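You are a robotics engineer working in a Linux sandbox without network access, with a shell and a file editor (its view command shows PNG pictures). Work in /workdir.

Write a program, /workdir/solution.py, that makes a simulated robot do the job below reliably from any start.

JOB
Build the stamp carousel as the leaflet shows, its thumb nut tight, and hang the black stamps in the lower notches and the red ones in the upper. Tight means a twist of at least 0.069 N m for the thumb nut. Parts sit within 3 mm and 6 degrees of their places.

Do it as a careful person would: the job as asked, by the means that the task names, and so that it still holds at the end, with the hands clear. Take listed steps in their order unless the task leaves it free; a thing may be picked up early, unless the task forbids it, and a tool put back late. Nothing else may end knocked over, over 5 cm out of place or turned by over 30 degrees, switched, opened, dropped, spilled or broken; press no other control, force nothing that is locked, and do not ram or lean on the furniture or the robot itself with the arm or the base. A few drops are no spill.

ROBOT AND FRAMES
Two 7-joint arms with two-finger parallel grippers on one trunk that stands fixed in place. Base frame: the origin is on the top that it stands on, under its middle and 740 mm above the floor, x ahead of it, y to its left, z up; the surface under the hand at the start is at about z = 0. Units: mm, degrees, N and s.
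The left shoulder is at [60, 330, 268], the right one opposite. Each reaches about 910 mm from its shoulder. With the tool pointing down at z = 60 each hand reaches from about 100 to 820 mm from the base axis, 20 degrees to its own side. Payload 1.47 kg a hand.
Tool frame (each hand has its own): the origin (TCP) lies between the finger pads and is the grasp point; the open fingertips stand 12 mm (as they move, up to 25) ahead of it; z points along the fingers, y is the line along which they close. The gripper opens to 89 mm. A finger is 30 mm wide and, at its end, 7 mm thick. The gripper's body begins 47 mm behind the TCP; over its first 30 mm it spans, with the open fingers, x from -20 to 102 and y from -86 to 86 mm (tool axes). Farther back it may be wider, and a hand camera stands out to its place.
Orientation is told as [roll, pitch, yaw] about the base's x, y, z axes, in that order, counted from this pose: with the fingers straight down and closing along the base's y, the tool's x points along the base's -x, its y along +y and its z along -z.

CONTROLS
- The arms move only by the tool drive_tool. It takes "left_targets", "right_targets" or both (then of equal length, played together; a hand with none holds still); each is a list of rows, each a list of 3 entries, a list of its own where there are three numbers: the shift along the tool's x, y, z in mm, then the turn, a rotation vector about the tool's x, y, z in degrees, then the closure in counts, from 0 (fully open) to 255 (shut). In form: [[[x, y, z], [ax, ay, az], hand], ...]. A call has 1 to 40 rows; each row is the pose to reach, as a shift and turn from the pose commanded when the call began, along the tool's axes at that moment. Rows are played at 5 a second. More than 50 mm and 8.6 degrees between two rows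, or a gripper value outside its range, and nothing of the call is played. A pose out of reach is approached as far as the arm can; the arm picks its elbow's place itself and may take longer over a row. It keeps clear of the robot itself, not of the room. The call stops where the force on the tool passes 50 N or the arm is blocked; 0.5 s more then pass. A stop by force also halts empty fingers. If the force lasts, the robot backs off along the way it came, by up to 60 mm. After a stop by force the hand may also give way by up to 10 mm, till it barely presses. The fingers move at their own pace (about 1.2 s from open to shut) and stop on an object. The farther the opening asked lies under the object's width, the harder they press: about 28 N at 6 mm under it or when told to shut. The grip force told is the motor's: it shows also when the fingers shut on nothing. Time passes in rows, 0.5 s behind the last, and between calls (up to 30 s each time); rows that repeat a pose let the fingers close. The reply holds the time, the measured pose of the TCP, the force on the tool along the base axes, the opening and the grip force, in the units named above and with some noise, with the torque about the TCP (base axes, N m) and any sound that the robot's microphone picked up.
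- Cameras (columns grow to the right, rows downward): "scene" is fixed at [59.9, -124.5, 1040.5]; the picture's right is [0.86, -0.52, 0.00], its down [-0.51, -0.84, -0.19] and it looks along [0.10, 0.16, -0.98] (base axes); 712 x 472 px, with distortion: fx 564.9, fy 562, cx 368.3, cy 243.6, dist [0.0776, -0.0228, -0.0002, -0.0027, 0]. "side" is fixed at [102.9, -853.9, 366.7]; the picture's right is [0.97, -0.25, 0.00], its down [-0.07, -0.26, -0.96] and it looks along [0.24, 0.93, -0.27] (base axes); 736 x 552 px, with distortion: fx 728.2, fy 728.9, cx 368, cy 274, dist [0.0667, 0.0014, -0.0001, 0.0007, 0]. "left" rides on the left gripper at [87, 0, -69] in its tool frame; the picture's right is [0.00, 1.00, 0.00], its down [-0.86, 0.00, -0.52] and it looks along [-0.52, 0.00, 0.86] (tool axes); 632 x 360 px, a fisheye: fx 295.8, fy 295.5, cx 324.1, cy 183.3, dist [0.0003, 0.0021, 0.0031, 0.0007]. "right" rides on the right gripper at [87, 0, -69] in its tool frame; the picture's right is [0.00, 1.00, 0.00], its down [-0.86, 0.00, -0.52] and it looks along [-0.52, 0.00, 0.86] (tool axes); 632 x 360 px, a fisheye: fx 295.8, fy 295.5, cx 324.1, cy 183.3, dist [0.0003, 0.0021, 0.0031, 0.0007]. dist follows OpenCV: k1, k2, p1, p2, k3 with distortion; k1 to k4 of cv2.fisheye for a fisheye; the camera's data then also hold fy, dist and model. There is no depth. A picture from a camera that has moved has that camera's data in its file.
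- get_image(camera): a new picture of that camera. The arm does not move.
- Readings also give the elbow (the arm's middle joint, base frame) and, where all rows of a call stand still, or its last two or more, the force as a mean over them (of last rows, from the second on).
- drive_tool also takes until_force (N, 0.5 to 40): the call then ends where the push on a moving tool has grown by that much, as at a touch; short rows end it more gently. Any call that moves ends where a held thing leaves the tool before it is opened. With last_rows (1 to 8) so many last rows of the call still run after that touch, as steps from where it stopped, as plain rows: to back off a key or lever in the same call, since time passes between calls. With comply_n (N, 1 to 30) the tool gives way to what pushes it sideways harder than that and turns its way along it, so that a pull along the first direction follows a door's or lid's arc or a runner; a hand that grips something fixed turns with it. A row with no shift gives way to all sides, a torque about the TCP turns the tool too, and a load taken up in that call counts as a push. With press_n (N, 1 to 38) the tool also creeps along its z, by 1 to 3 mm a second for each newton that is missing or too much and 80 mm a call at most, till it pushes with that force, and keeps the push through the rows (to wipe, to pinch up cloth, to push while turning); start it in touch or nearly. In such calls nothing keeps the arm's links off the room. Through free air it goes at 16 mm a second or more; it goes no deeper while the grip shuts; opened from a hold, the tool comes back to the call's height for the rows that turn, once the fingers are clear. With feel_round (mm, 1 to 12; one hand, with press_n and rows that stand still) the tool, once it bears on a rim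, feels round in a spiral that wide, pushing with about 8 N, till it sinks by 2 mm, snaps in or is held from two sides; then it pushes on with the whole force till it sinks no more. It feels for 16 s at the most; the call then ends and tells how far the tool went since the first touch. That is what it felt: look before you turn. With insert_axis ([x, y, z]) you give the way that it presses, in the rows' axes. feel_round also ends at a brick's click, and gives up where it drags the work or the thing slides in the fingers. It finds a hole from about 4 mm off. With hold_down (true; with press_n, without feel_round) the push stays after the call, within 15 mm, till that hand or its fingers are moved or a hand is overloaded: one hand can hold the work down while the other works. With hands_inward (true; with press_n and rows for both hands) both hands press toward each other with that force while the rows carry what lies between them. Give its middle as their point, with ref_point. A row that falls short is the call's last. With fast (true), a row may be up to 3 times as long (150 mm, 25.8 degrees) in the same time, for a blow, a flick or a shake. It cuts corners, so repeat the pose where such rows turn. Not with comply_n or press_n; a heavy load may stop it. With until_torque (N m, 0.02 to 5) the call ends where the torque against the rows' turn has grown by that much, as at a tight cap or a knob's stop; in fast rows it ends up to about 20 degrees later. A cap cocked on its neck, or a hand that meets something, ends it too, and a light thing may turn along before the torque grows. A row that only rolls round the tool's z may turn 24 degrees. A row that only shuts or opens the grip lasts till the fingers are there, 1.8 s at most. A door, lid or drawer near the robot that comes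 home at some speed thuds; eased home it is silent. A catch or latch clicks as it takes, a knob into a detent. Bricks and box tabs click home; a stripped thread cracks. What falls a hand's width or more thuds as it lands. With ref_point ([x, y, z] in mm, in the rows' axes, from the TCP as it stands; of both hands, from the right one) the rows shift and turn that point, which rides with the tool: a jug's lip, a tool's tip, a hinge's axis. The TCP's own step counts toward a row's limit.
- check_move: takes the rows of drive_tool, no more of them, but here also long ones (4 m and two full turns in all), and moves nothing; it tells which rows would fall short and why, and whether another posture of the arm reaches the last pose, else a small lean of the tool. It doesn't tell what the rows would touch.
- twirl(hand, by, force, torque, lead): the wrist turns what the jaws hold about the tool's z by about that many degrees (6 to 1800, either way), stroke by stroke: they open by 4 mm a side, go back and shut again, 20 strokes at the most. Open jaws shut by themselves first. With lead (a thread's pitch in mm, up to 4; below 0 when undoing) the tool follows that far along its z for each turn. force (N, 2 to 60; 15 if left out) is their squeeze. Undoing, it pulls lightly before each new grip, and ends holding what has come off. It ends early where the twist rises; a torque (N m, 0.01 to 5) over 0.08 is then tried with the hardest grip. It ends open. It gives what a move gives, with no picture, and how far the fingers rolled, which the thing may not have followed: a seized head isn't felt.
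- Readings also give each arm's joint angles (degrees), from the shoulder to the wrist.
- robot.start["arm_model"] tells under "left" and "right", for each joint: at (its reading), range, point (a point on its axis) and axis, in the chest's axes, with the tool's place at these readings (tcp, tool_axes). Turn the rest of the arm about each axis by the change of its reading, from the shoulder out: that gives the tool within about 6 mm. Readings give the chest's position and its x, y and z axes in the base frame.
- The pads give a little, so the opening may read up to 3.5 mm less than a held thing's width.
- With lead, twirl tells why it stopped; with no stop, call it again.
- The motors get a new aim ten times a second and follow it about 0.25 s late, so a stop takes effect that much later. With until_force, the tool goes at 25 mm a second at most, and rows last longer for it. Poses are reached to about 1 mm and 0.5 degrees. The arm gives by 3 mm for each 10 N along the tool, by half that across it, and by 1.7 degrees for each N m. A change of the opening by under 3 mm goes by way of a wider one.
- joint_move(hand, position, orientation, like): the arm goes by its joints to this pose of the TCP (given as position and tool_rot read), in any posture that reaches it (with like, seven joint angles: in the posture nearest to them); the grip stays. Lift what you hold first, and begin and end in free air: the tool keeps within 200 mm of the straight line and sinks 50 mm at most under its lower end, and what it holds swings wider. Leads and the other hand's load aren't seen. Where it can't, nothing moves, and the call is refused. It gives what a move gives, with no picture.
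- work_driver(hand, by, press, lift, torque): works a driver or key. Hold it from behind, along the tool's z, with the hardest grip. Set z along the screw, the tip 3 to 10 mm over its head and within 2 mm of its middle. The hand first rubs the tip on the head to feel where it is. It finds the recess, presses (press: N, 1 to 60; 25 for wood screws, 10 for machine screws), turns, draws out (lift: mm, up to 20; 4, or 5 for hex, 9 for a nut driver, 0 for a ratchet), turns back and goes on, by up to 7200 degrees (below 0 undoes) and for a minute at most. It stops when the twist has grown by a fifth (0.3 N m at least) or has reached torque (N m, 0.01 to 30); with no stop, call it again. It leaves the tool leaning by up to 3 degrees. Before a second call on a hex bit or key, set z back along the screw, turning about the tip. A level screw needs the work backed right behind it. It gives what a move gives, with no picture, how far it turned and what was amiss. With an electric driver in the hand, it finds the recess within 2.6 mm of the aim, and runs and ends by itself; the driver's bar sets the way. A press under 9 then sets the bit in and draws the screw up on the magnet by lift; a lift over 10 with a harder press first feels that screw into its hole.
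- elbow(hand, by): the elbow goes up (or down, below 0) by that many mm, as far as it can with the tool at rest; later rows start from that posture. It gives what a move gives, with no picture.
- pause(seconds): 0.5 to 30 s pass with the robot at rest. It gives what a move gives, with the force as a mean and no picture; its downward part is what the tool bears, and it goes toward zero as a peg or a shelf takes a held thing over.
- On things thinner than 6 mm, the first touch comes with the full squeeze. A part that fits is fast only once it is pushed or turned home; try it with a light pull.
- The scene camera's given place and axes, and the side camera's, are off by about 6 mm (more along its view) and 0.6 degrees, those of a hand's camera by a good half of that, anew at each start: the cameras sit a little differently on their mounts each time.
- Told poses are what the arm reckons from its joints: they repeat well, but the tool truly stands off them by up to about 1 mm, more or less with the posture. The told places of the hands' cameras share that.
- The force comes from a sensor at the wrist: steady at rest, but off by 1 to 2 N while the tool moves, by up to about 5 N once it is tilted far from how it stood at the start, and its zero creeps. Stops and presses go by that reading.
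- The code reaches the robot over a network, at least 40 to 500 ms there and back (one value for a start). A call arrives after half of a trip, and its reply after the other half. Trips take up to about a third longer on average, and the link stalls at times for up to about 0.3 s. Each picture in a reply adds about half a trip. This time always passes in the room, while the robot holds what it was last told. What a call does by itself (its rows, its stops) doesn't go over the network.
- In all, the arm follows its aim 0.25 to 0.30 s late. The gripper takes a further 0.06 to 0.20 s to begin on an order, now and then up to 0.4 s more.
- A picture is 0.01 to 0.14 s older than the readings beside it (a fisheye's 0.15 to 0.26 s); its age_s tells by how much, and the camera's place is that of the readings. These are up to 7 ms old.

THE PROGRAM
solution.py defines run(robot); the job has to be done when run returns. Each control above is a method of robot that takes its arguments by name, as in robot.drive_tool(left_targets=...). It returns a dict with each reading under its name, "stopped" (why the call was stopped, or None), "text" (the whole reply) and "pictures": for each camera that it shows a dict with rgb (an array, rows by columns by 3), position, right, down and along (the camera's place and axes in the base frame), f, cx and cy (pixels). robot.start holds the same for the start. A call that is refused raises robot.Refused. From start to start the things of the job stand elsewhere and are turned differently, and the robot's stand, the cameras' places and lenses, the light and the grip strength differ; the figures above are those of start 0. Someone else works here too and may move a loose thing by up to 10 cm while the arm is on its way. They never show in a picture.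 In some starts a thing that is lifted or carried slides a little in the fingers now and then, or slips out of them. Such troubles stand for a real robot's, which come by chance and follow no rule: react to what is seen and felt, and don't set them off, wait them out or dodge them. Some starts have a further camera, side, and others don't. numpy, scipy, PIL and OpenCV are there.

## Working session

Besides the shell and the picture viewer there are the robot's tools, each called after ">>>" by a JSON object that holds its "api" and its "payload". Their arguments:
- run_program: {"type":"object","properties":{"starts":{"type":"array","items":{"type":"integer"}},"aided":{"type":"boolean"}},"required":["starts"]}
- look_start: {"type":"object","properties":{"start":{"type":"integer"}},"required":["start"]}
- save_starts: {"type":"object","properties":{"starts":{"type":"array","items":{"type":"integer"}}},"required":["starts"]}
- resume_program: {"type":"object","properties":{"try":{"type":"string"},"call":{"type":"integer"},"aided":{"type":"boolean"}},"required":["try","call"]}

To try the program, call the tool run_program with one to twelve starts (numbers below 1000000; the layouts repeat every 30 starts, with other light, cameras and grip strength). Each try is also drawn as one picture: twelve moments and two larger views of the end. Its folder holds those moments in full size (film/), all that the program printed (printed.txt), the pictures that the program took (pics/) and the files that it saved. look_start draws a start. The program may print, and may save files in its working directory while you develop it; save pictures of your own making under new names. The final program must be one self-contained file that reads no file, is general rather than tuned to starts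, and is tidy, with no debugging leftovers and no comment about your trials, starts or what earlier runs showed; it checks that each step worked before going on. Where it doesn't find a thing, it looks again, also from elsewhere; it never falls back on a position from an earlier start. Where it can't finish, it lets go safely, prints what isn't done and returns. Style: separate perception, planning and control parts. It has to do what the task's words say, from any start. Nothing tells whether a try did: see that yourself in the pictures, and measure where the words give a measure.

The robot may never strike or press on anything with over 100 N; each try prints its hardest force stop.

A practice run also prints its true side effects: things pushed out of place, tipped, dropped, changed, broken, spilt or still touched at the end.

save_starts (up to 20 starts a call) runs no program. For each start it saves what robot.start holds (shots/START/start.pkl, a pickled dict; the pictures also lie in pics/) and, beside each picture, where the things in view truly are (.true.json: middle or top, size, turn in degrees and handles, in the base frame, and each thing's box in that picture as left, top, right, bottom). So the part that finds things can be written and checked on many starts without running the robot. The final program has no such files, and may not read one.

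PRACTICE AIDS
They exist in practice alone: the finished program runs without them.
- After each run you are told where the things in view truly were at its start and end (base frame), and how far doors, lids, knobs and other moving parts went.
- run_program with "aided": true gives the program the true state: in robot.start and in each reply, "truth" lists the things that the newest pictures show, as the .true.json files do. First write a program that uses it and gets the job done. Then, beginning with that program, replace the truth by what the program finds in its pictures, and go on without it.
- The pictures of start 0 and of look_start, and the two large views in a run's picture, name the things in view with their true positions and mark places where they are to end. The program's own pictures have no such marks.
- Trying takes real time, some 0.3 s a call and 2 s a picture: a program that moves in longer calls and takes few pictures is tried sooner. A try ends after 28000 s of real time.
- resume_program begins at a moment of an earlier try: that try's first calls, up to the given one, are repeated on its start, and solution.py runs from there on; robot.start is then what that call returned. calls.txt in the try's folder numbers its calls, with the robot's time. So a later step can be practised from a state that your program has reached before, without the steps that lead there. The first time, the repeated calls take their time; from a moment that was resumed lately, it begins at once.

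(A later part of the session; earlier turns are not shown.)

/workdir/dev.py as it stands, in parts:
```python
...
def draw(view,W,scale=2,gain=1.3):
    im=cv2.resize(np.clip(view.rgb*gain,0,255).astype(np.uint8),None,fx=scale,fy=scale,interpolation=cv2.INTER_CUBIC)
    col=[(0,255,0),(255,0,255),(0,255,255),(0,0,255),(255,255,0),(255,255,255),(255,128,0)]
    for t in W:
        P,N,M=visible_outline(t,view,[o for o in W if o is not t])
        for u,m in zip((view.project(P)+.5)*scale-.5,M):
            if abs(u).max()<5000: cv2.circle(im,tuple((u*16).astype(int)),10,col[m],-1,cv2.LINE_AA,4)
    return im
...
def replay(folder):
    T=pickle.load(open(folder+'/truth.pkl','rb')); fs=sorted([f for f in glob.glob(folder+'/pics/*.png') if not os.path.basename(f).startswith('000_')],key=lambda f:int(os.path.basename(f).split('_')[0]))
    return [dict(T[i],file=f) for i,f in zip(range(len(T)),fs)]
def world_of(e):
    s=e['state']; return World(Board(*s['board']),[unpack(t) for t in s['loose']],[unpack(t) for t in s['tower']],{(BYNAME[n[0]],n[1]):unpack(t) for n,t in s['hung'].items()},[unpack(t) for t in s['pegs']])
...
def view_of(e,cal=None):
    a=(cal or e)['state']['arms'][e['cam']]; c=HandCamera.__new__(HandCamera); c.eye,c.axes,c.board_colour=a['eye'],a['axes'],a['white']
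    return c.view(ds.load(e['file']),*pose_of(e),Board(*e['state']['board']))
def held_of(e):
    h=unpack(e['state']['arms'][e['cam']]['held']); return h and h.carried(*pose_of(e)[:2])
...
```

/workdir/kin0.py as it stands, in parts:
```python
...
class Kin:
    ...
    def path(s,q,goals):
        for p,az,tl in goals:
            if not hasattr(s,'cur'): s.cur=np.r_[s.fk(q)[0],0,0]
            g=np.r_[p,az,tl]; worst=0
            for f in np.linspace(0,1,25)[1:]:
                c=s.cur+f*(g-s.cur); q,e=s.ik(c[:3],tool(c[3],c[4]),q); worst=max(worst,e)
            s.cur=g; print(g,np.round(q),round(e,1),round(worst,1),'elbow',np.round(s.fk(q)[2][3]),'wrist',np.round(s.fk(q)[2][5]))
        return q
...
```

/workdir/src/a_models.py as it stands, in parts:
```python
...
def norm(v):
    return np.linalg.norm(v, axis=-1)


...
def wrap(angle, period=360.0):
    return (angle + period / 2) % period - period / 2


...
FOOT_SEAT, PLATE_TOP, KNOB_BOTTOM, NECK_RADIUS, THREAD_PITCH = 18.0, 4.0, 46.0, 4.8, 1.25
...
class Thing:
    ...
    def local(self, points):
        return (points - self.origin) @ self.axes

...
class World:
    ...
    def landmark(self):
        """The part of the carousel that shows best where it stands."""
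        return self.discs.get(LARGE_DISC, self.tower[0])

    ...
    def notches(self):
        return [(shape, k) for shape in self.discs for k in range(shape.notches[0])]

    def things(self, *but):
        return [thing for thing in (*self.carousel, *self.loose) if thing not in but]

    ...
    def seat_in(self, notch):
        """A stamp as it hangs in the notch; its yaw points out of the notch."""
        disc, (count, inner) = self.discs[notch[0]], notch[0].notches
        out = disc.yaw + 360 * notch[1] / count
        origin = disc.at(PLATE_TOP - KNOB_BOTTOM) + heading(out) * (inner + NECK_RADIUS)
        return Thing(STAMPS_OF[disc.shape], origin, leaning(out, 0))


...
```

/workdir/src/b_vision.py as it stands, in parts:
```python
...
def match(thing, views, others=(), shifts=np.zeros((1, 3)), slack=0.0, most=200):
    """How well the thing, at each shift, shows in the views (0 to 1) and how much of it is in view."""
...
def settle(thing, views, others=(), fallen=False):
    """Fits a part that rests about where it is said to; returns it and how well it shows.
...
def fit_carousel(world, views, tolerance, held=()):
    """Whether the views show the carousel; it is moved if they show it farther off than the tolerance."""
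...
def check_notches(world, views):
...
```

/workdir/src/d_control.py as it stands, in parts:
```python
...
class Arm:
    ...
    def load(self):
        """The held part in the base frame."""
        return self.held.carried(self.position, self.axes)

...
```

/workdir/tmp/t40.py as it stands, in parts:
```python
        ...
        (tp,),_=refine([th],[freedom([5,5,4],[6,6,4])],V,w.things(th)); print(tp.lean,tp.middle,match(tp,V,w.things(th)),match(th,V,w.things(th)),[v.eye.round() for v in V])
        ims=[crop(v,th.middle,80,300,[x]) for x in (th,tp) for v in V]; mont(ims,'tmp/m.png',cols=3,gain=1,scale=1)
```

```bash
cd /workdir && S='s/ q [-0-9,]*//; s/head pan, tilt: \[[^]]*\]//'; echo 43; sed -n 405,426p runs/027_start43/log.txt | sed "$S" | cut -c1-200;  echo 46; sed -n 306,346p runs/027_start46/log.txt | sed "$S" | cut -c1-200; echo 47; sed -n 292,322p runs/027_start47/log.txt | sed "$S" | cut -c1-200; sed -n 357,372p runs/027_start47/log.txt | sed "$S" | cut -c1-200; python3 - <<'E'
import pickle
for s in (43,46,47):
    T=pickle.load(open(f'runs/027_start{s}/truth.pkl','rb'))
    for i,e in T.items():
        if 'tighten' in e['tag']:
            d={x['name']:x for x in e['truth']}
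            print(s,e['n'],[(k[:8],d[k]['yaw'],d[k]['centre'][2]) for k in d if 'foot' in k or 'nut' in k or 'small' in k])
E
```

```text
43
414 720.2 r twirl by=1440 280.5,-21.9,237.6,-208.5,-0.2 F 0.2,0.3,0.1 Tz 0.02 g 47.3 STOP fingers rolled: 136.0 strokes: 3 stopped: the twist at the wrist rose to the torque asked for
416 IMAGE 67 tighten
   score part_on_post thumb 0.85
  # sight_nut thumb e=0.6,-0.7,-0.1
417 723.3 r drive 280.5,-21.9,237.6,-208.5,-0.2 F 0.2,0.2,0.3 Tz 0.01 g 31.6 
419 725.6 r drive 280.5,-22.0,237.6,-210.9,-0.2 F 0.4,0.8,0.3 Tz 0.1 g 31.6 
420 726.8 r drive 280.4,-22.4,237.8,-213.5,-0.2 F 0.7,0.4,0.9 Tz 0.1 g 31.6 
421 728.0 r drive 280.4,-22.5,237.9,-216.1,-0.2 F 0.5,0.5,0.7 Tz 0.12 g 31.6 
422 729.3 r drive 280.3,-22.0,237.9,-218.5,-0.2 F -0.4,-0.1,0.3 Tz 0.15 g 31.6 
423 730.5 r drive 280.3,-22.0,237.9,-220.8,-0.2 F -0.3,0.2,0.3 Tz 0.15 g 31.6 
424 732.1 r drive 280.3,-22.0,237.8,-221.4,-0.2 F -0.1,0.3,0.1 Tz 0.01 g 51.9 
425 733.3 r drive 280.3,-21.4,292.4,-221.4,-0.3 F 0.0,0.1,0.0 Tz 0.02 g 51.9 
427 734.6 r drive 280.9,-21.8,330.6,-221.3,-0.2 F -0.5,0.4,-0.1 Tz 0.03 g 51.9 
428 736.4 r drive 280.7,-21.7,330.3,-221.3,-0.2 F -0.2,0.4,0.0 Tz 0.02 g 88.7 
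429 739.4 r joint 280.8,-22.2,330.2,-99.9,-4.9 F 0.0,0.2,0.1 Tz 0.02 g 88.7 
431 741.4 r drive 280.6,-21.4,284.3,-100.0,-4.8 F -0.3,0.3,0.1 Tz 0.02 g 88.7 
433 IMAGE 68 tighten>measure_carousel>looks
435 747.9 r drive 280.5,-22.0,285.3,-250.2,-5.0 F -0.1,0.0,0.0 Tz 0.02 g 88.7 
437 IMAGE 69 tighten>measure_carousel>looks
   score fit_carousel large 0.93
   score fit_carousel large 0.93
   score fit_upper_disc small 0.62
46
321 625.8 r twirl by=1440 300.0,-15.3,238.2,-209.6,0.3 F 0.6,-0.2,-1.0 Tz 0.0 g 47.2 STOP  fingers rolled: 137.0 strokes: 3 stopped: the twist at the wrist rose to the torque asked for
323 IMAGE 53 tighten
   score part_on_post thumb 0.85
  # sight_nut thumb e=-0.3,0.0,0.4
324 629.1 r drive 299.9,-15.3,238.2,-209.6,0.3 F 0.6,-0.3,-0.8 Tz 0.01 g 31.5  
326 631.6 r drive 299.9,-15.3,238.2,-212.0,0.3 F 0.3,-0.6,-0.6 Tz 0.09 g 31.5  
327 633.0 r drive 299.9,-15.1,238.2,-214.5,0.0 F -0.2,-0.7,-0.6 Tz 0.09 g 31.5  
328 634.3 r drive 300.0,-14.4,238.0,-217.0,0.3 F -1.1,0.2,-0.6 Tz 0.09 g 31.5  
329 635.6 r drive 300.2,-14.6,238.0,-219.4,0.1 F 0.6,2.7,-1.2 Tz 0.09 g 31.5  
330 636.9 r drive 300.7,-15.3,238.3,-222.0,0.2 F 1.9,1.9,-0.7 Tz 0.05 g 31.5  
331 638.2 r drive 300.2,-15.6,238.3,-224.4,0.1 F -0.1,-2.7,0.2 Tz 0.05 g 31.5  
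332 639.5 r drive 298.9,-13.9,238.2,-226.9,0.1 F -2.2,0.0,0.2 Tz 0.06 g 31.5  
333 640.8 r drive 300.6,-14.8,238.6,-229.5,0.2 F 1.5,2.2,-0.9 Tz 0.03 g 31.5  
334 642.1 r drive 300.6,-15.7,238.3,-232.1,-0.0 F 2.6,-2.1,-0.6 Tz 0.03 g 31.5  
335 643.4 r drive 299.3,-16.1,238.2,-234.6,0.2 F -1.3,-2.7,0.4 Tz 0.07 g 31.5  
336 644.7 r drive 298.7,-15.1,238.2,-236.7,0.3 F -2.1,-1.0,0.6 Tz 0.16 g 31.3  
337 646.4 r drive 299.8,-15.3,238.2,-237.2,-0.0 F 0.3,0.0,-1.0 Tz 0.0 g 52.1  
338 650.3 r drive 300.1,-14.8,238.3,-109.8,-0.0 F 0.5,-0.1,-0.3 Tz 0.0 g 52.1  
340 IMAGE 54 tighten
   score part_on_post thumb 0.83
  # sight_nut thumb e=1.7,0.0,0.5
341 652.7 r drive until_force=5 300.0,-14.6,237.9,-109.9,0.0 F 0.6,-0.2,-0.8 Tz 0.0 g 52.1  
342 665.2 r twirl by=1440 298.7,-14.8,238.2,-110.1,-0.0 F 0.5,0.0,-0.7 Tz 0.01 g 46.8 STOP  fingers rolled: 0.0 strokes: 2 stopped: the twist at the wrist rose to the torque asked for
344 IMAGE 55 tighten
   score part_on_post thumb 0.83
  # sight_nut thumb e=1.7,0.0,0.5
345 668.6 r drive 298.7,-14.8,238.2,-110.1,-0.0 F 0.5,-0.2,-0.7 Tz 0.01 g 31.3  
347 671.1 r drive 298.7,-14.8,238.2,-112.0,-0.0 F 1.0,-0.4,-0.9 Tz 0.2 g 31.3  
348 672.4 r drive 298.7,-14.8,238.2,-114.6,0.0 F 0.6,-0.3,-0.9 Tz 0.23 g 31.3  
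349 674.1 r drive 298.7,-14.8,238.2,-115.2,-0.0 F 0.7,0.1,-1.1 Tz 0.0 g 52.1  
350 675.6 r drive 298.6,-14.7,293.2,-115.2,-0.1 F 0.5,0.1,-1.1 Tz 0.01 g 52.1  
352 676.8 r drive 298.0,-14.8,330.1,-115.2,0.1 F 0.7,0.1,-1.1 Tz 0.0 g 52.1  
353 678.8 r drive 298.1,-14.6,330.3,-115.2,0.1 F 0.4,-0.1,-0.6 Tz 0.0 g 88.8  
354 680.1 r joint 299.6,-14.9,330.8,-100.1,-5.1 F 0.7,-0.3,-0.8 Tz 0.02 g 88.8  
356 682.2 r drive 299.9,-14.7,285.0,-100.1,-5.1 F 0.5,-0.1,-1.0 Tz 0.02 g 88.8  
358 IMAGE 56 tighten>measure_carousel>looks
360 689.2 r drive 299.8,-14.9,284.5,-249.8,-5.1 F 0.8,0.2,-0.9 Tz 0.0 g 88.8  
362 IMAGE 57 tighten>measure_carousel>looks
   score fit_carousel large 0.51
   score fit_carousel large 0.93
   score fit_upper_disc small 0.61
47
308 606.0 r twirl by=1440 295.9,-16.0,239.5,-341.3,0.1 F -0.3,0.0,1.0 Tz 0.0 g 46.0  fingers rolled: 531.0 strokes: 9
309 607.6 r drive 295.9,-15.9,239.5,-341.3,0.1 F -0.2,0.0,1.0 Tz 0.01 g 52.0 
310 614.2 r drive 298.6,-14.1,242.3,-109.7,0.1 F -0.2,-0.1,0.6 Tz 0.01 g 52.0 
312 IMAGE 51 tighten
   score part_on_post thumb 0.77
  # sight_nut thumb e=1.4,-1.0,-0.4
313 616.8 r drive until_force=5 298.7,-15.2,240.8,-109.9,0.1 F 0.0,0.1,0.8 Tz 0.01 g 52.0 
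314 669.8 r twirl by=1440 295.5,-14.5,235.2,-249.6,0.4 F -0.3,-0.1,0.5 Tz 0.01 g 46.3 STOP fingers rolled: 699.0 strokes: 6 stopped: the twist at the wrist rose to the torque asked for
316 IMAGE 52 tighten
   score part_on_post thumb 0.58
  # sight_nut thumb e=2.4,-2.0,1.7
317 673.5 r drive 295.5,-14.5,235.2,-249.6,0.4 F -0.3,0.0,0.9 Tz 0.01 g 31.7 
319 676.1 r drive 295.6,-14.4,235.2,-251.8,0.4 F -1.1,-0.4,0.7 Tz 0.09 g 31.7 
320 677.5 r drive 295.9,-13.5,235.3,-254.1,0.5 F -1.1,-0.6,0.5 Tz 0.12 g 31.7 
321 678.8 r drive 296.3,-13.7,235.5,-256.9,0.6 F -0.2,2.3,0.4 Tz 0.12 g 31.7 
322 680.2 r drive 297.0,-14.8,235.2,-259.6,0.6 F 2.5,0.2,0.7 Tz 0.04 g 31.7 
323 681.6 r drive 296.5,-15.2,235.1,-261.7,0.4 F 2.3,-1.1,0.7 Tz 0.05 g 31.7 
324 683.0 r drive 294.6,-14.7,235.4,-264.4,0.3 F -2.1,-1.8,1.7 Tz 0.03 g 31.7 
325 684.4 r drive 295.1,-13.7,235.3,-266.7,0.4 F -2.0,1.6,0.9 Tz 0.06 g 31.7 
326 685.8 r drive 295.8,-14.3,235.4,-269.4,0.5 F 2.0,-0.3,0.8 Tz -0.01 g 31.7 
327 687.2 r drive 295.4,-14.7,235.2,-272.0,0.2 F -0.8,-2.9,2.0 Tz 0.04 g 31.7 
328 688.6 r drive 294.1,-13.8,235.5,-274.0,0.1 F -2.7,-1.7,2.0 Tz 0.05 g 31.7 
329 690.0 r drive 294.1,-13.5,235.3,-276.6,0.3 F -3.4,-0.1,1.9 Tz 0.1 g 31.7 
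330 691.7 r drive 295.3,-14.4,235.2,-277.1,0.3 F 0.0,-0.3,0.8 Tz 0.02 g 52.5 
331 696.7 r drive 298.5,-15.2,239.6,-109.9,0.0 F -0.3,-0.3,0.8 Tz 0.01 g 52.5 
333 IMAGE 53 tighten
   score part_on_post thumb 0.18
Setback: the thumb nut does not show on the post.
335 701.4 r drive 298.5,-15.0,239.6,-109.9,-0.1 F -0.3,-0.3,0.9 Tz 0.02 g 64.5 
337 703.2 r drive 298.1,-15.1,329.8,-110.0,-0.1 F -0.2,0.1,0.7 Tz 0.02 g 64.5 
338 705.2 r drive 298.1,-14.9,329.9,-110.0,-0.1 F -0.4,-0.3,0.9 Tz 0.02 g 88.4 
373 765.4 r twirl by=1440 294.3,-12.7,237.1,-109.9,0.3 F -0.5,0.3,0.8 Tz 0.01 g 47.3 STOP fingers rolled: 0.0 strokes: 2 stopped: the twist at the wrist rose to the torque asked for
375 IMAGE 60 tighten
   score part_on_post thumb 0.81
  # sight_nut thumb e=0.1,-1.0,0.1
376 769.0 r drive 294.3,-12.7,237.1,-109.8,0.3 F -0.4,0.1,0.9 Tz 0.04 g 31.2 
378 771.6 r drive 294.3,-12.7,237.1,-111.9,0.3 F -0.4,0.1,0.8 Tz 0.16 g 31.2 
379 773.0 r drive 294.0,-12.7,237.3,-114.3,0.3 F -0.4,-0.6,1.1 Tz 0.16 g 31.2 
380 775.0 r drive 294.0,-12.7,237.3,-114.9,0.3 F -0.3,0.0,0.9 Tz 0.02 g 52.5 
381 776.5 r drive 294.5,-12.7,292.6,-114.9,0.3 F -0.6,0.1,0.5 Tz 0.01 g 52.5 
383 777.9 r drive 294.3,-12.8,330.0,-114.9,0.3 F -0.7,-0.3,1.1 Tz 0.01 g 52.5 
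384 779.9 r drive 294.4,-12.9,329.9,-115.0,0.3 F -0.4,0.2,0.8 Tz 0.02 g 88.9 
385 781.2 r joint 295.0,-13.0,330.2,-100.1,-5.0 F -0.3,0.3,0.8 Tz 0.01 g 88.9 
387 783.4 r drive 295.3,-12.8,285.6,-100.0,-5.0 F -0.7,0.0,0.9 Tz 0.01 g 88.9 
389 IMAGE 61 tighten>measure_carousel>looks
391 790.7 r drive 295.0,-12.8,284.9,-249.7,-4.8 F -0.5,0.2,1.0 Tz 0.02 g 88.9 
393 IMAGE 62 tighten>measure_carousel>looks
43 387 [('carousel', -88.0, 107.0), ('small no', -88.0, 183.0), ('thumb nu', 54.0, 218.0)]
43 391 [('carousel', -88.0, 107.0), ('small no', -88.0, 183.0), ('thumb nu', 54.0, 218.0)]
43 400 [('carousel', -88.0, 107.0), ('small no', -88.0, 183.0), ('thumb nu', 54.0, 218.0)]
43 406 [('carousel', -88.0, 107.0), ('small no', -88.0, 183.0), ('thumb nu', 54.0, 214.0)]
43 412 [('carousel', -88.0, 107.0), ('small no', -89.0, 183.0), ('thumb nu', 23.0, 210.0)]
43 416 [('carousel', -88.0, 107.0), ('small no', -89.0, 183.0), ('thumb nu', -136.0, 209.0)]
43 433 [('carousel', -89.0, 107.0), ('small no', -90.0, 183.0), ('thumb nu', -148.0, 209.0)]
43 437 [('carousel', -89.0, 107.0), ('small no', -90.0, 183.0), ('thumb nu', -148.0, 209.0)]
46 294 [('carousel', -90.0, 107.0), ('small no', -90.0, 183.0), ('thumb nu', 15.0, 218.0)]
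46 298 [('carousel', -90.0, 107.0), ('small no', -90.0, 183.0), ('thumb nu', 15.0, 218.0)]
46 307 [('carousel', -90.0, 107.0), ('small no', -90.0, 183.0), ('thumb nu', 15.0, 218.0)]
46 313 [('carousel', -90.0, 107.0), ('small no', -90.0, 183.0), ('thumb nu', 15.0, 214.0)]
46 319 [('carousel', -90.0, 107.0), ('small no', -90.0, 183.0), ('thumb nu', -16.0, 210.0)]
46 323 [('carousel', -90.0, 107.0), ('small no', -90.0, 183.0), ('thumb nu', -175.0, 209.0)]
46 340 [('carousel', -105.0, 107.0), ('small no', -105.0, 183.0), ('thumb nu', 158.0, 209.0)]
46 344 [('carousel', -105.0, 107.0), ('small no', -105.0, 183.0), ('thumb nu', 157.0, 209.0)]
46 358 [('carousel', -105.0, 107.0), ('small no', -105.0, 183.0), ('thumb nu', 152.0, 209.0)]
46 362 [('carousel', -105.0, 107.0), ('small no', -105.0, 183.0), ('thumb nu', 152.0, 209.0)]
47 287 [('carousel', -92.0, 107.0), ('small no', -94.0, 183.0), ('thumb nu', 11.0, 218.0)]
47 291 [('carousel', -92.0, 107.0), ('small no', -94.0, 183.0), ('thumb nu', 11.0, 218.0)]
47 300 [('carousel', -92.0, 107.0), ('small no', -94.0, 183.0), ('thumb nu', 11.0, 218.0)]
47 306 [('carousel', -93.0, 107.0), ('small no', -94.0, 183.0), ('thumb nu', 11.0, 214.0)]
47 312 [('carousel', -93.0, 107.0), ('small no', -94.0, 183.0), ('thumb nu', -160.0, 212.0)]
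47 316 [('carousel', -96.0, 107.0), ('small no', -97.0, 183.0), ('thumb nu', -179.0, 209.0)]
47 333 [('carousel', -114.0, 107.0), ('small no', -115.0, 183.0), ('thumb nu', 154.0, 209.0)]
47 358 [('carousel', -114.0, 107.0), ('small no', -115.0, 183.0), ('thumb nu', 154.0, 209.0)]
47 362 [('carousel', -114.0, 107.0), ('small no', -115.0, 183.0), ('thumb nu', 154.0, 209.0)]
47 371 [('carousel', -114.0, 107.0), ('small no', -115.0, 183.0), ('thumb nu', 154.0, 209.0)]
47 375 [('carousel', -114.0, 107.0), ('small no', -115.0, 183.0), ('thumb nu', 153.0, 209.0)]
47 389 [('carousel', -114.0, 107.0), ('small no', -115.0, 183.0), ('thumb nu', 149.0, 209.0)]
47 393 [('carousel', -114.0, 107.0), ('small no', -115.0, 183.0), ('thumb nu', 149.0, 209.0)]
```

```bash
cd /workdir && S='s/ q [-0-9,]*//; s/head pan, tilt: \[[^]]*\]//'; for s in 42 43 44 45 46 47 48 49 50 51 53 59; do echo $s $(grep -c "# inspect" runs/027_start$s/log.txt) $(grep -E "drive|twirl" runs/027_start$s/log.txt | grep -A14 "twirl.*STOP" | grep " g 3[01]\." | awk '{for(i=1;i<=NF;i++) if($i=="Tz") printf "%s ",$(i+1)}'); done; echo; sed -n 520,545p runs/027_start47/log.txt | sed "$S" | cut -c1-200; grep -E "# inspect|# slide_home" runs/027_start47/log.txt | sed 's/ stamp//g; s/sleev[^|]*|//g; s/black/b/g; s/red s/r/g' | cut -c1-420
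```

```text
42 2 0.0 0.08 0.09 0.11 0.17
43 1 0.01 0.1 0.1 0.12 0.15 0.15
44 1 0.02 0.07 0.08 0.12 0.15 0.18
45 1 0.01 0.1 0.09 0.1 0.14 0.26
46 3 0.01 0.09 0.09 0.09 0.09 0.05 0.05 0.06 0.03 0.03 0.07 0.16 0.01 0.2 0.23
47 8 0.01 0.09 0.12 0.12 0.04 0.05 0.03 0.06 -0.01 0.04 0.05 0.1 0.04 0.16 0.16
48 2 -0.01 0.08 0.07 0.1 0.13
49 1 0.0 0.06 0.11 0.1 0.11 0.18
50 1 -0.02 0.12 0.12
51 1 -0.01 0.09 0.1 0.11
53 3 0.01 0.07 0.09 0.15 0.2
59 3 -0.01 0.07 0.08 0.12 0.11

509 955.1 r drive 214.2,-258.4,82.0,-180.4,14.9 F -0.5,0.2,1.0 Tz 0.04 g 23.9 
510 956.5 r drive 214.3,-258.8,122.1,-180.5,14.9 F -0.5,0.3,0.5 Tz 0.03 g 23.9 
511 check NO right hand would fall short: row 9, 10, 11, 12, 13 (row 9: joint 2, 7 at its end (1 is at the shoulder); short by 2.0 mm and 17.0 degrees; another posture of the arm reaches the last pose
512 check NO right hand would fall short: row 7, 8, 9, 10 (row 7: joint 2, 7 at its end (1 is at the shoulder); short by 3.0 mm and 11.0 degrees; another posture of the arm reaches the last pose)
513 check NO right hand would fall short: row 9, 10, 11, 12, 13 (row 9: joint 2, 7 at its end (1 is at the shoulder); short by 2.0 mm and 14.0 degrees; another posture of the arm reaches the last pose
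514 check NO right hand would fall short: row 7, 8, 9, 10, 11, 12, 13, 14, 15 (row 7: the arm would meet the robot's body; short by 0.0 mm and 18.0 degrees; another posture of the arm reaches the last
516 964.9 r drive 178.0,-23.7,135.4,-7.0,15.0 F -0.4,-0.3,0.7 Tz 0.01 g 23.9 
518 IMAGE 81 hang>sight_load
   score sight_load black 0.70
  # sight_load black e=-0.1,0.1,0.5
   score fit_carousel large 0.26
Setback: the carousel is not where it was.
520 968.8 r drive 178.0,-23.5,135.4,-7.1,14.7 F -0.7,-0.1,0.7 Tz 0.01 g 23.9 
522 974.9 r drive 272.8,180.5,121.5,-7.0,15.2 F -0.6,-0.4,0.9 Tz 0.02 g 23.9 
523 977.6 r drive until_force=3 272.6,180.8,82.9,-7.1,14.9 F -0.4,-0.4,1.7 Tz 0.01 g 23.9 STOP
524 978.8 r drive until_force=3 272.5,180.7,82.9,-7.0,14.9 F -0.7,-0.4,1.7 Tz 0.0 g 23.9 STOP
525 980.5 r drive 272.5,180.7,82.9,-7.1,14.7 F -0.4,-0.2,1.1 Tz 0.01 g 44.7 
527 983.2 r drive 271.8,181.1,329.9,-7.2,14.8 F -0.7,-0.5,0.4 Tz 0.03 g 44.7 
528 985.1 r drive 271.8,181.4,330.2,-7.2,14.9 F -0.7,-0.5,1.2 Tz 0.03 g 88.9 
529 987.9 r joint 275.2,180.1,330.2,-110.1,-10.1 F -0.2,0.4,0.6 Tz -0.01 g 88.9 
531 990.1 r drive 273.4,179.9,289.7,-109.9,-10.0 F -0.6,0.2,0.6 Tz 0.01 g 88.9 
533 IMAGE 82 recover>set_down>take_stock>take_stock>looks
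535 995.8 r drive 274.1,180.0,289.9,-189.9,-9.7 F -0.5,0.3,1.0 Tz 0.01 g 88.9 
537 IMAGE 83 recover>set_down>take_stock>take_stock>looks
539 1001.5 r drive 274.9,180.4,289.7,-270.1,-10.0 F -0.2,0.1,0.9 Tz 0.02 g 88.9 
541 IMAGE 84 recover>set_down>take_stock>take_stock>looks
  # slide_home b e=-1.0,0.2,-0.3 | b e=-0.3,-0.5,-0.3
  # slide_home b e=-1.2,-0.0,-0.3 | b e=-0.6,-0.3,-0.3
  # slide_home b e=-0.2,-1.3,-0.3 | b e=-1.2,-2.2,-0.3
  # slide_home b e=0.7,-0.6,-0.3 | b e=1.7,-0.9,-0.3
  # slide_home b e=-0.2,-3.0,-0.3 | b e=-0.6,-0.7,-0.3
  # slide_home b e=-0.8,-1.3,-0.3 | b e=-2.2,-0.8,-0.3
  # slide_home r e=-0.2,-0.9,-0.4 | r e=-1.4,-0.3,-0.4
  # slide_home r e=-0.4,-0.9,-0.4 | r e=0.2,0.0,-0.4
  # slide_home r e=0.2,-0.9,-0.4 | r e=-0.2,-0.2,-0.4
  # slide_home r e=0.2,-4.2,-0.4 | r e=0.2,-1.5,-0.4
  # inspect foot e=2.3,-0.1,0.2 |  large e=1.3,-0.1,-0.0 y0.8 |  small e=1.3,-0.1,-0.0 y0.2 | thumb e=2.3,-0.1,0.6 | b e=-0.5,-1.2,-0.3 | b e=-0.0,-0.9,-0.3 | b e=-0.7,-1.5,-0.3 | b e=-0.5,-1.3,-0.3 | b e=0.3,-0.1,-0.3 | b e=-0.3,-0.0,-0.3 | r e=-0.4,-0.7,-0.4 | r e=-0.2,-0.6,-0.4 | r e=-1.0,-0.5,-0.4 | r e=0.2,0.0,-0.4
  # slide_home b e=0.0,-0.6,-0.3 | b e=0.5,-0.8,-0.3
  # inspect foot e=2.2,0.2,0.2 |  large e=1.2,0.2,-0.0 y1.9 |  small e=1.2,0.2,-0.0 y1.2 | thumb e=2.2,0.2,0.6 | b e=-0.5,-0.1,-0.3 | b e=-0.0,-1.1,-0.3 | b e=-0.5,-0.8,-0.3 | b e=-0.6,-1.6,-0.3 | b e=0.5,0.2,-0.3 | b e=-0.3,-0.1,-0.3 | r e=-0.4,-0.8,-0.4 | r e=-0.2,-0.7,-0.4 | r e=-0.9,-0.6,-0.4 | r e=0.2,0.2,-0.4
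  # slide_home b e=1.0,0.1,-0.3 | b e=1.6,-0.6,-0.3
  # inspect foot e=2.5,0.2,0.2 |  large e=1.5,0.2,-0.0 y1.7 |  small e=1.5,0.2,-0.0 y1.0 | thumb e=2.5,0.2,0.6 | b e=-0.6,-0.5,-0.3 | b e=-0.0,-1.0,-0.3 | b e=-0.5,-0.8,-0.3 | b e=-0.4,-0.8,-0.3 | b e=0.5,0.2,-0.3 | b e=-0.3,-0.1,-0.3 | r e=-0.2,-0.7,-0.4 | r e=-0.2,-0.5,-0.4 | r e=-1.0,-0.4,-0.4 | r e=0.1,0.3,-0.4
  # slide_home b e=0.7,-0.2,-0.3 | b e=1.9,-0.3,-0.3
  # inspect foot e=2.4,-0.2,0.2 |  large e=1.4,-0.2,-0.0 y1.1 |  small e=1.4,-0.2,-0.0 y1.4 | thumb e=2.4,-0.2,0.6 | b e=-0.5,-1.3,-0.3 | b e=-0.1,-1.5,-0.3 | b e=-0.6,-1.3,-0.3 | b e=-0.4,-1.6,-0.3 | b e=-0.3,-0.7,-0.3 | b e=-0.2,-0.2,-0.3 | r e=-0.3,0.1,-0.4 | r e=-0.3,-0.8,-0.4 | r e=-0.9,-1.0,-0.4 | r e=-0.7,-0.4,-0.4
  # slide_home b e=0.0,-0.6,-0.3 | b e=-0.2,1.3,-0.3
  # inspect foot e=0.7,-0.7,0.2 |  large e=0.7,-0.7,-0.0 y1.1 |  small e=0.7,-0.7,-0.0 y0.4 | thumb e=0.7,-0.7,0.6 | b e=-0.0,-0.5,-0.3 | b e=-0.1,-0.4,-0.3 | b e=-0.3,-1.0,-0.3 | b e=-0.4,-1.7,-0.3 | b e=-0.3,-0.2,-0.3 | b e=0.2,-0.6,-0.3 | r e=-0.0,-0.1,-0.4 | r e=-0.8,-0.4,-0.4 | r e=-1.0,-0.9,-0.4 | r e=-0.1,-0.8,-0.4
  # slide_home b e=0.1,-0.4,-0.3 | b e=0.7,-0.4,-0.3
  # inspect foot e=1.7,-0.0,0.2 |  large e=1.7,-0.0,-0.0 y0.2 |  small e=1.7,-0.0,-0.0 y0.5 | thumb e=1.7,-0.0,0.6 | b e=0.1,-0.9,-0.3 | b e=-0.6,-1.4,-0.3 | b e=-0.8,-1.8,-0.3 | b e=-0.3,-1.8,-0.3 | b e=0.4,-0.1,-0.3 | b e=0.9,0.2,-0.3 | r e=0.5,-0.3,-0.4 | r e=-1.0,-0.2,-0.4 | r e=-0.1,-1.4,-0.4 | r e=0.5,0.3,-0.4
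  # slide_home r e=1.4,-0.7,-0.4 | r e=1.2,-0.8,-0.4
  # inspect foot e=1.1,-0.6,0.2 |  large e=1.1,-0.6,-0.0 y0.4 |  small e=1.1,-0.6,-0.0 y0.7 | thumb e=1.1,-0.6,0.6 | b e=-0.1,-0.8,-0.3 | b e=-0.6,-1.2,-0.3 | b e=-0.7,-1.5,-0.3 | b e=-0.4,-1.5,-0.3 | b e=0.3,-0.4,-0.3 | b e=0.5,-0.1,-0.3 | r e=0.2,-0.7,-0.4 | r e=-0.8,-0.1,-0.4 | r e=0.1,-0.5,-0.4 | r e=0.4,-1.1,-0.4
  # slide_home r e=0.5,-1.1,-0.4 | r e=-0.0,-0.1,-0.4
  # inspect foot e=1.0,-0.6,0.2 |  large e=1.0,-0.6,-0.0 y0.4 |  small e=-0.0,-0.6,-0.0 y0.8 | thumb e=1.0,-0.6,0.6 | b e=0.0,-1.0,-0.3 | b e=-0.6,-1.1,-0.3 | b e=-0.8,-1.5,-0.3 | b e=-0.4,-1.2,-0.3 | b e=0.6,-0.3,-0.3 | b e=0.0,-0.2,-0.3 | r e=0.5,-0.3,-0.4 | r e=-1.1,-0.0,-0.4 | r e=-1.1,-0.5,-0.4 | r e=0.0,-0.2,-0.4
```

```bash
cd /workdir && export OMP_NUM_THREADS=1; cat > tmp/t42.py <<'E'
import sys; sys.path.insert(0,"."); from dev import *
E=replay('runs/027_start47'); e=E[81]; w=world_of(e); v=view_of(e); h=held_of(e)
print([(x['name'][:6],x['centre'],x['yaw']) for x in e['truth'] if 'disc' in x['name']], w.landmark.middle,w.landmark.yaw)
others=[*w.things(w.landmark),h]
f,sc=settle(w.landmark,[v],others); print(f.middle,f.yaw,sc,match(w.landmark,[v],others))
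cv2.imwrite('tmp/m.png',draw(v,[*w.things(),h],2)[...,::-1])
# all single-view entry scores
for s in (42,43,44,45,46,47,48,49,50,51,53,59):
    L=open(f'runs/027_start{s}/log.txt').read().split('\n')
    print(s,[L[i+1].split()[-1] for i,l in enumerate(L) if '# sight_load' in l and 'fit_carousel' in L[i+1]])
E
python3 tmp/t42.py
```

```text
[('large ', [295.0, -12.0, 100.0], -115.0), ('small ', [295.0, -12.0, 183.0], -115.0)] [292.43  -8.71 100.  ] 7.842213214331034
[289.45 -12.29 100.  ] 6.2842271703014 0.2550815213194396 (array([0.27]), array([51.]))
42 ['0.88', '0.85', '0.81', '0.60', '0.63', '0.63', '0.85', '0.86', '0.91', '0.76']
43 ['0.91', '0.77', '0.77', '0.78', '0.61', '0.65', '0.83', '0.85', '0.80', '0.83']
44 ['0.81', '0.78', '0.59', '0.63', '0.72', '0.59', '0.73', '0.86', '0.92', '0.71']
45 ['0.89', '0.77', '0.72', '0.68', '0.81', '0.78', '0.85', '0.85', '0.91', '0.84']
46 ['0.84', '0.70', '0.88', '0.80', '0.75', '0.56', '0.82', '0.82', '0.83', '0.68']
47 ['0.85', '0.76', '0.46', '0.26', '0.47', '0.45', '0.47', '0.78', '0.74', '0.90', '0.52']
48 ['0.91', '0.86', '0.75', '0.68', '0.59', '0.64', '0.79', '0.85', '0.90', '0.75']
49 ['0.90', '0.80', '0.82', '0.68', '0.85', '0.81', '0.85', '0.84', '0.91', '0.85']
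50 ['0.91', '0.80', '0.81', '0.69', '0.61', '0.61', '0.86', '0.84', '0.89', '0.82']
51 ['0.90', '0.77', '0.80', '0.75', '0.60', '0.64', '0.84', '0.82', '0.90', '0.80']
53 ['0.90', '0.86', '0.79', '0.43', '0.50', '0.47', '0.85', '0.78', '0.86', '0.72']
59 ['0.87', '0.73', '0.51', '0.69', '0.76', '0.58', '0.80', '0.76', '0.88', '0.68']
```

View /workdir/tmp/m.png

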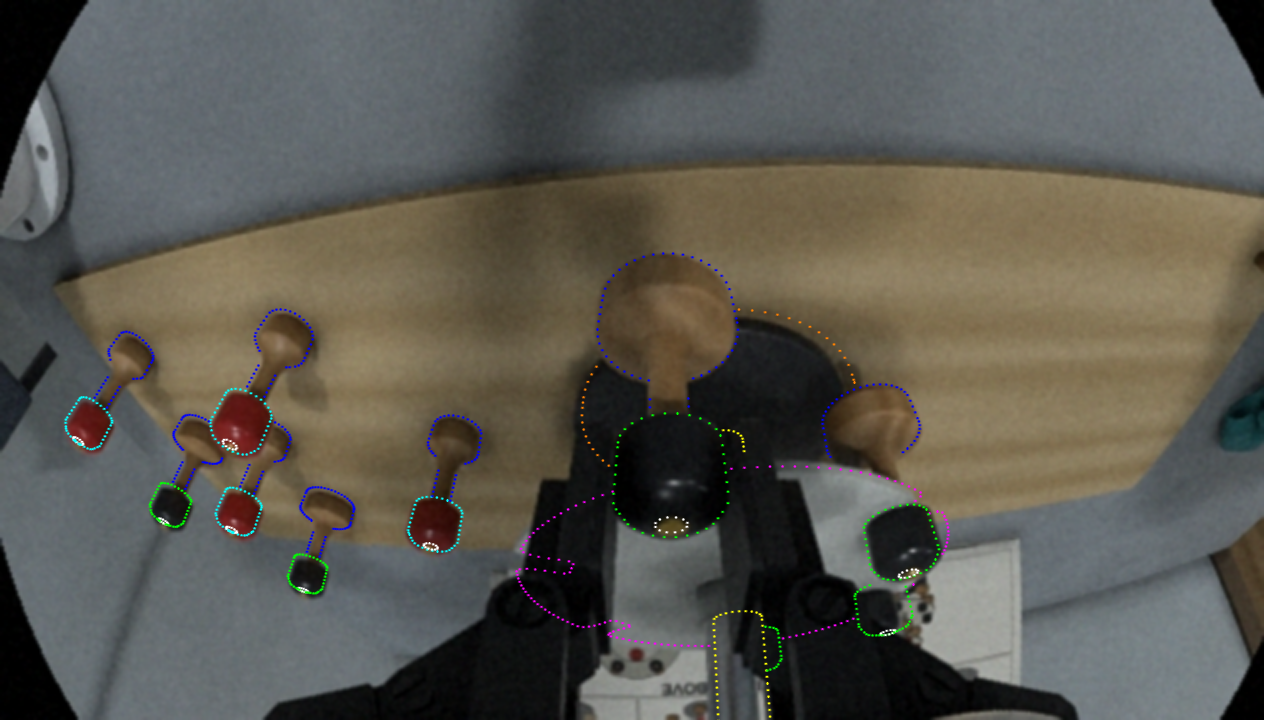

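```bash
cd /workdir && export OMP_NUM_THREADS=1; cat > tmp/t43.py <<'E'
import sys; sys.path.insert(0,"."); from dev import *
for s in (42,43,44,45,46,47,48,49,50,51,53,59):
    E=replay(f'runs/027_start{s}'); out=[]; last=None
    for e in E:
        if e['tag']=='hang>sight_load':
            w=world_of(e); t=[x for x in e['truth'] if 'large' in x['name']]
            if not t: out.append('?'); continue
            t=t[0]; m=w.landmark; er=m.middle-t['centre']
            out.append(f"{er[0]:.0f},{er[1]:.0f},{wrap(m.yaw-t['yaw'],60):.0f}"+('*' if last is not None and norm(last-m.middle)>.01 else '')); last=m.middle
    print(s,' '.join(out))
E
python3 tmp/t43.py; grep -n "hang>sight_load" runs/027_start47/log.txt | head -4; S='s/ q [-0-9,]*//'; sed -n 478,500p runs/027_start47/log.txt | sed "$S" | cut -c1-150
```

```text
42 -0,-1,-0 -0,-1,-0 -0,-1,-0 -0,-1,-0 -0,-1,1 -0,-1,1* -0,-1,-0 -0,-1,-0 -0,-1,-0 -0,-1,-0
43 -1,-1,-0 -1,-1,-0 -1,-1,-0 -1,-1,-0 -1,-1,-0 -1,-0,-0* -1,-0,-0 -1,-0,-0 -1,-0,-0 -1,-0,-0
44 -1,0,1 -1,0,1 -1,0,1 -1,0,1 -1,0,1 -1,0,1* -1,0,1 -2,0,1 -2,0,1 -2,0,1
45 -1,0,0 -1,0,0 -1,-1,0 -1,-1,0* -1,-1,0 -1,-0,0* -1,-0,0 -1,-0,0 -1,-0,0 -1,-0,0
46 0,0,-0 0,0,-0 0,0,-0 0,0,-0 0,0,-0 -6,-4,-3* -2,-2,1* -2,-1,1 1,1,-0* 1,0,1
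47 0,-1,0 0,-1,0 0,-1,0 -3,3,3* 1,-1,0* 1,-1,0 -2,-4,1* -2,-4,1 -3,-2,3 -0,1,1* -0,1,1
48 1,-0,0 1,-0,0 1,-0,0 1,3,2* 1,3,2 1,-0,0* 1,-0,0 1,-0,0 1,-0,0 -0,-0,0
49 -0,0,1 -0,0,-0 -0,0,-0 -0,-1,1 -0,-1,1 -0,-0,0* -0,-0,0 -0,-0,0 -0,-0,0 -0,-0,0
50 1,0,0 1,0,0 1,0,0 1,0,0 1,0,0* 1,0,0* 1,0,-1 1,0,-1 1,0,-1 1,0,-1
51 -0,-0,-0 -0,-0,-0 -0,-0,-0 -0,-0,-0 -0,-0,-0 0,-0,0* 0,-0,0 0,-0,0 0,-0,0 0,-0,0
53 0,0,-0 0,0,-0 0,0,-0 0,0,-0 -4,3,2* 1,-0,1* 1,-0,-0 1,-0,-0 1,-0,-0 1,-0,-0
59 -1,-0,-0 -1,-0,-0 -1,-0,-0 -4,3,1* -2,-0,-0* -1,0,0* -1,0,0 -1,0,-1 -1,0,-1 -1,0,0
403:415 IMAGE 66 hang>sight_load
440:445 IMAGE 71 hang>sight_load
478:476 IMAGE 76 hang>sight_load
527:518 IMAGE 81 hang>sight_load
476 IMAGE 76 hang>sight_load
   score sight_load black 0.70
  # sight_load black e=-0.8,0.2,0.9
   score fit_carousel large 0.46
477 914.7 r drive 222.3,81.8,134.7,-54.7,15.1 F -0.4,0.0,0.4 Tz 0.01 g 23.9 
478 917.3 r drive until_force=2.5 244.9,54.0,134.8,-54.7,14.5 F -0.2,0.2,0.7 Tz 0.02 g 23.9 STOP
479 918.5 r drive until_force=2.5 244.6,53.6,134.4,-54.6,14.8 F -0.7,-0.2,0.5 Tz 0.02 g 23.9 STOP
480 919.5 r drive 243.5,54.8,134.4,-54.7,14.7 F -0.6,0.0,0.6 Tz 0.02 g 23.9 
481 920.8 r drive until_force=2.5 244.7,52.5,135.1,-54.5,14.8 F -0.6,-0.2,0.5 Tz 0.03 g 23.9 STOP
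482 922.0 r drive until_force=2.5 245.2,51.0,134.1,-54.4,14.7 F -0.5,-0.2,0.5 Tz 0.02 g 23.9 STOP
483 923.3 r drive until_force=2.5 246.3,50.3,135.3,-54.8,15.1 F -0.4,0.3,0.6 Tz 0.02 g 23.9 STOP
484 924.4 r drive until_force=2.5 246.0,50.0,134.3,-54.8,15.1 F -0.4,0.9,0.7 Tz 0.01 g 23.9 STOP
485 925.4 r drive 244.8,51.3,134.2,-54.9,15.1 F -0.5,-0.3,0.4 Tz 0.02 g 23.9 
486 926.5 r drive until_force=2.5 250.8,46.7,134.5,-55.0,15.2 F -0.5,-0.2,0.6 Tz 0.02 g 23.9 
487 928.0 r drive until_force=2.5 251.1,46.9,125.5,-54.4,14.9 F -0.6,0.0,0.6 Tz 0.01 g 23.7 STOP
488 929.2 r drive until_force=2.5 251.2,47.2,124.2,-54.9,15.3 F -0.7,-0.1,0.6 Tz 0.03 g 23.7 STOP
489 931.0 r drive 251.3,46.4,124.0,-54.9,15.1 F -0.7,-0.4,1.1 Tz 0.03 g 39.5 
490 932.4 r drive 242.1,58.6,178.0,-54.7,15.0 F -0.2,0.0,0.7 Tz 0.01 g 39.5 
492 IMAGE 77 hang>slide_home
   score stamp_in black 0.88
  # slide_home black e=-0.2,-1.3,-0.3 | black e=-1.2,-2.2,-0.3
494 936.1 r drive 242.2,58.0,330.4,-54.9,14.8 F -0.5,-0.2,0.9 Tz 0.02 g 39.5 
495 938.6 r joint 211.6,-257.9,329.7,-180.3,10.2 F -0.3,0.4,0.8 Tz 0.03 g 39.5 
```

```bash
cd /workdir && export OMP_NUM_THREADS=1; cat > tmp/t44.py <<'E'
import sys; sys.path.insert(0,"."); from dev import *
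for s in (42,43,44,45,46,47,48,49,50,51,53,59):
    E=replay(f'runs/027_start{s}'); I=[i for i,e in enumerate(E) if e['tag'].startswith('inspect')]
    g=[i for i in I if i<I[0]+5]; V=[view_of(E[i]) for i in g]; tr=E[g[0]]['truth']
    res=[]
    for mode in 'ab':
        w=world_of(E[g[2]])
        if mode=='b': fit_carousel(w,V,0)
        check_notches(w,V)
        r=[w.seat_in(n).local(w.hung[n].origin)[0] if n in w.hung else 99 for n in w.notches]
        res.append(' '.join(f'{x:4.1f}' for x in r))
    d=[x for x in tr if 'large' in x['name']][0]; T=[]
    for n in w.notches:
        st=w.seat_in(n); x=min(tr,key=lambda x:norm(x['centre']-st.middle)); T.append(norm((np.array(x['centre'])-d['centre'])[:2])-n[0].notches[1]-NECK_RADIUS)
    print(s,len(g),'a',res[0],'| b',res[1],'| T',' '.join(f'{x:4.1f}' for x in T))
E
python3 tmp/t44.py
```

```text
42 5 a  0.8  0.1 -0.1  0.6  1.1  1.8  0.9  0.2  1.5  2.2 | b  0.7  0.1 -0.0  0.8  1.1  1.6  0.8  0.4  1.6  2.0 | T  0.8  0.3  0.2  0.8  0.7  0.2  1.2  0.2  1.2  1.2
43 5 a  0.1  0.4  0.1  0.4  1.1  1.2  0.1  0.7  0.7  1.2 | b  0.1  0.0 -0.3  0.4  1.4  1.5 -0.1  0.4  0.9  1.6 | T -0.6 -0.1  0.2  1.2  0.8  0.2 -0.8  1.3  1.2  0.2
44 5 a  1.0 -0.1  0.0  0.3  0.8  0.6  0.9  0.8  0.5 -0.0 | b  0.8 -0.3 -0.0  0.4  1.0  0.7  0.8  0.6  0.5  0.2 | T  0.7  0.2  0.8  1.1  1.2  0.5  0.2  1.2  1.3  0.3
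45 5 a  0.4  1.1  0.1  0.0  0.5  0.9  0.3  0.3  1.5  0.3 | b  0.3  1.2  0.4  0.1  0.3  0.7  0.1  0.5  1.7  0.1 | T  0.2  0.2  0.3  0.7  0.2  0.8  0.2  0.2  1.2  0.2
46 5 a  0.8 -0.2  0.4  0.3  6.5  2.2 -0.4  2.1  0.5 -0.1 | b  0.8 -0.2  0.4  0.3  6.5  2.3 -0.4  2.0  0.5 -0.0 | T  0.9 -0.5 -0.1  0.2  6.7  3.0 -0.4  1.8  0.2 -0.1
47 5 a -1.5 -1.1  5.7  2.2  4.2  1.4 -1.8 -0.4  2.6  4.7 | b  0.6 -0.1  4.7  0.2  3.1  2.4 -0.1  0.6  0.9  3.7 | T  0.4  0.2  5.7  0.3  3.8  2.4 -0.6  0.8  0.8  4.4
48 5 a  1.0  0.4  3.3  0.7  0.4  0.8  1.2  0.8  1.3 -0.4 | b  1.0  0.4  3.3  0.7  0.4  0.8  1.1  0.8  1.3 -0.4 | T  1.1  0.5  3.3  1.6  0.5  0.2  1.3  1.3  1.3 -0.7
49 5 a -0.0  0.7 -0.0  0.2  0.3  0.8  0.3  0.1  0.3  0.6 | b -0.1  0.8  0.3  0.3  0.1  0.5  0.0  0.3  0.5  0.4 | T -0.3  0.2 -0.1  0.7  0.2  0.5  0.2  0.2  0.2  1.2
50 5 a -0.0 -0.2  0.1  0.2  0.7  0.7  0.3  0.7  0.1  0.3 | b -0.2 -0.2  0.2  0.4  0.7  0.5  0.2  0.8  0.2  0.1 | T -0.3  0.5  0.3  0.2  0.2  0.3  1.3  1.2 -0.7 -0.8
51 5 a  0.6 -0.1 -0.1  0.1  0.5  0.4  0.6 -0.0 -0.4  0.4 | b  0.4 -0.1  0.1  0.2  0.4  0.2  0.6  0.2 -0.3  0.1 | T -0.2 -0.1  0.2  0.7 -0.1 -0.8  0.3  0.3 -0.7  0.3
53 5 a  0.1  0.8  0.5  5.6  2.0  0.4  2.0  0.9  0.8  0.7 | b  0.0  0.7  0.5  5.7  2.1  0.4  1.9  1.0  0.9  0.6 | T -0.2  0.5  0.2  5.6  1.8  0.3  2.2  0.2  0.2  0.3
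59 5 a  0.3  0.6  5.0  1.8  0.1  0.3  0.5  1.3  0.6  0.2 | b -0.1  0.2  5.0  2.2  0.5  0.3  0.3  0.9  0.8  0.6 | T -0.3 -0.6  4.9  2.9  0.5 -0.4 -0.7  0.3  1.3  0.4
```

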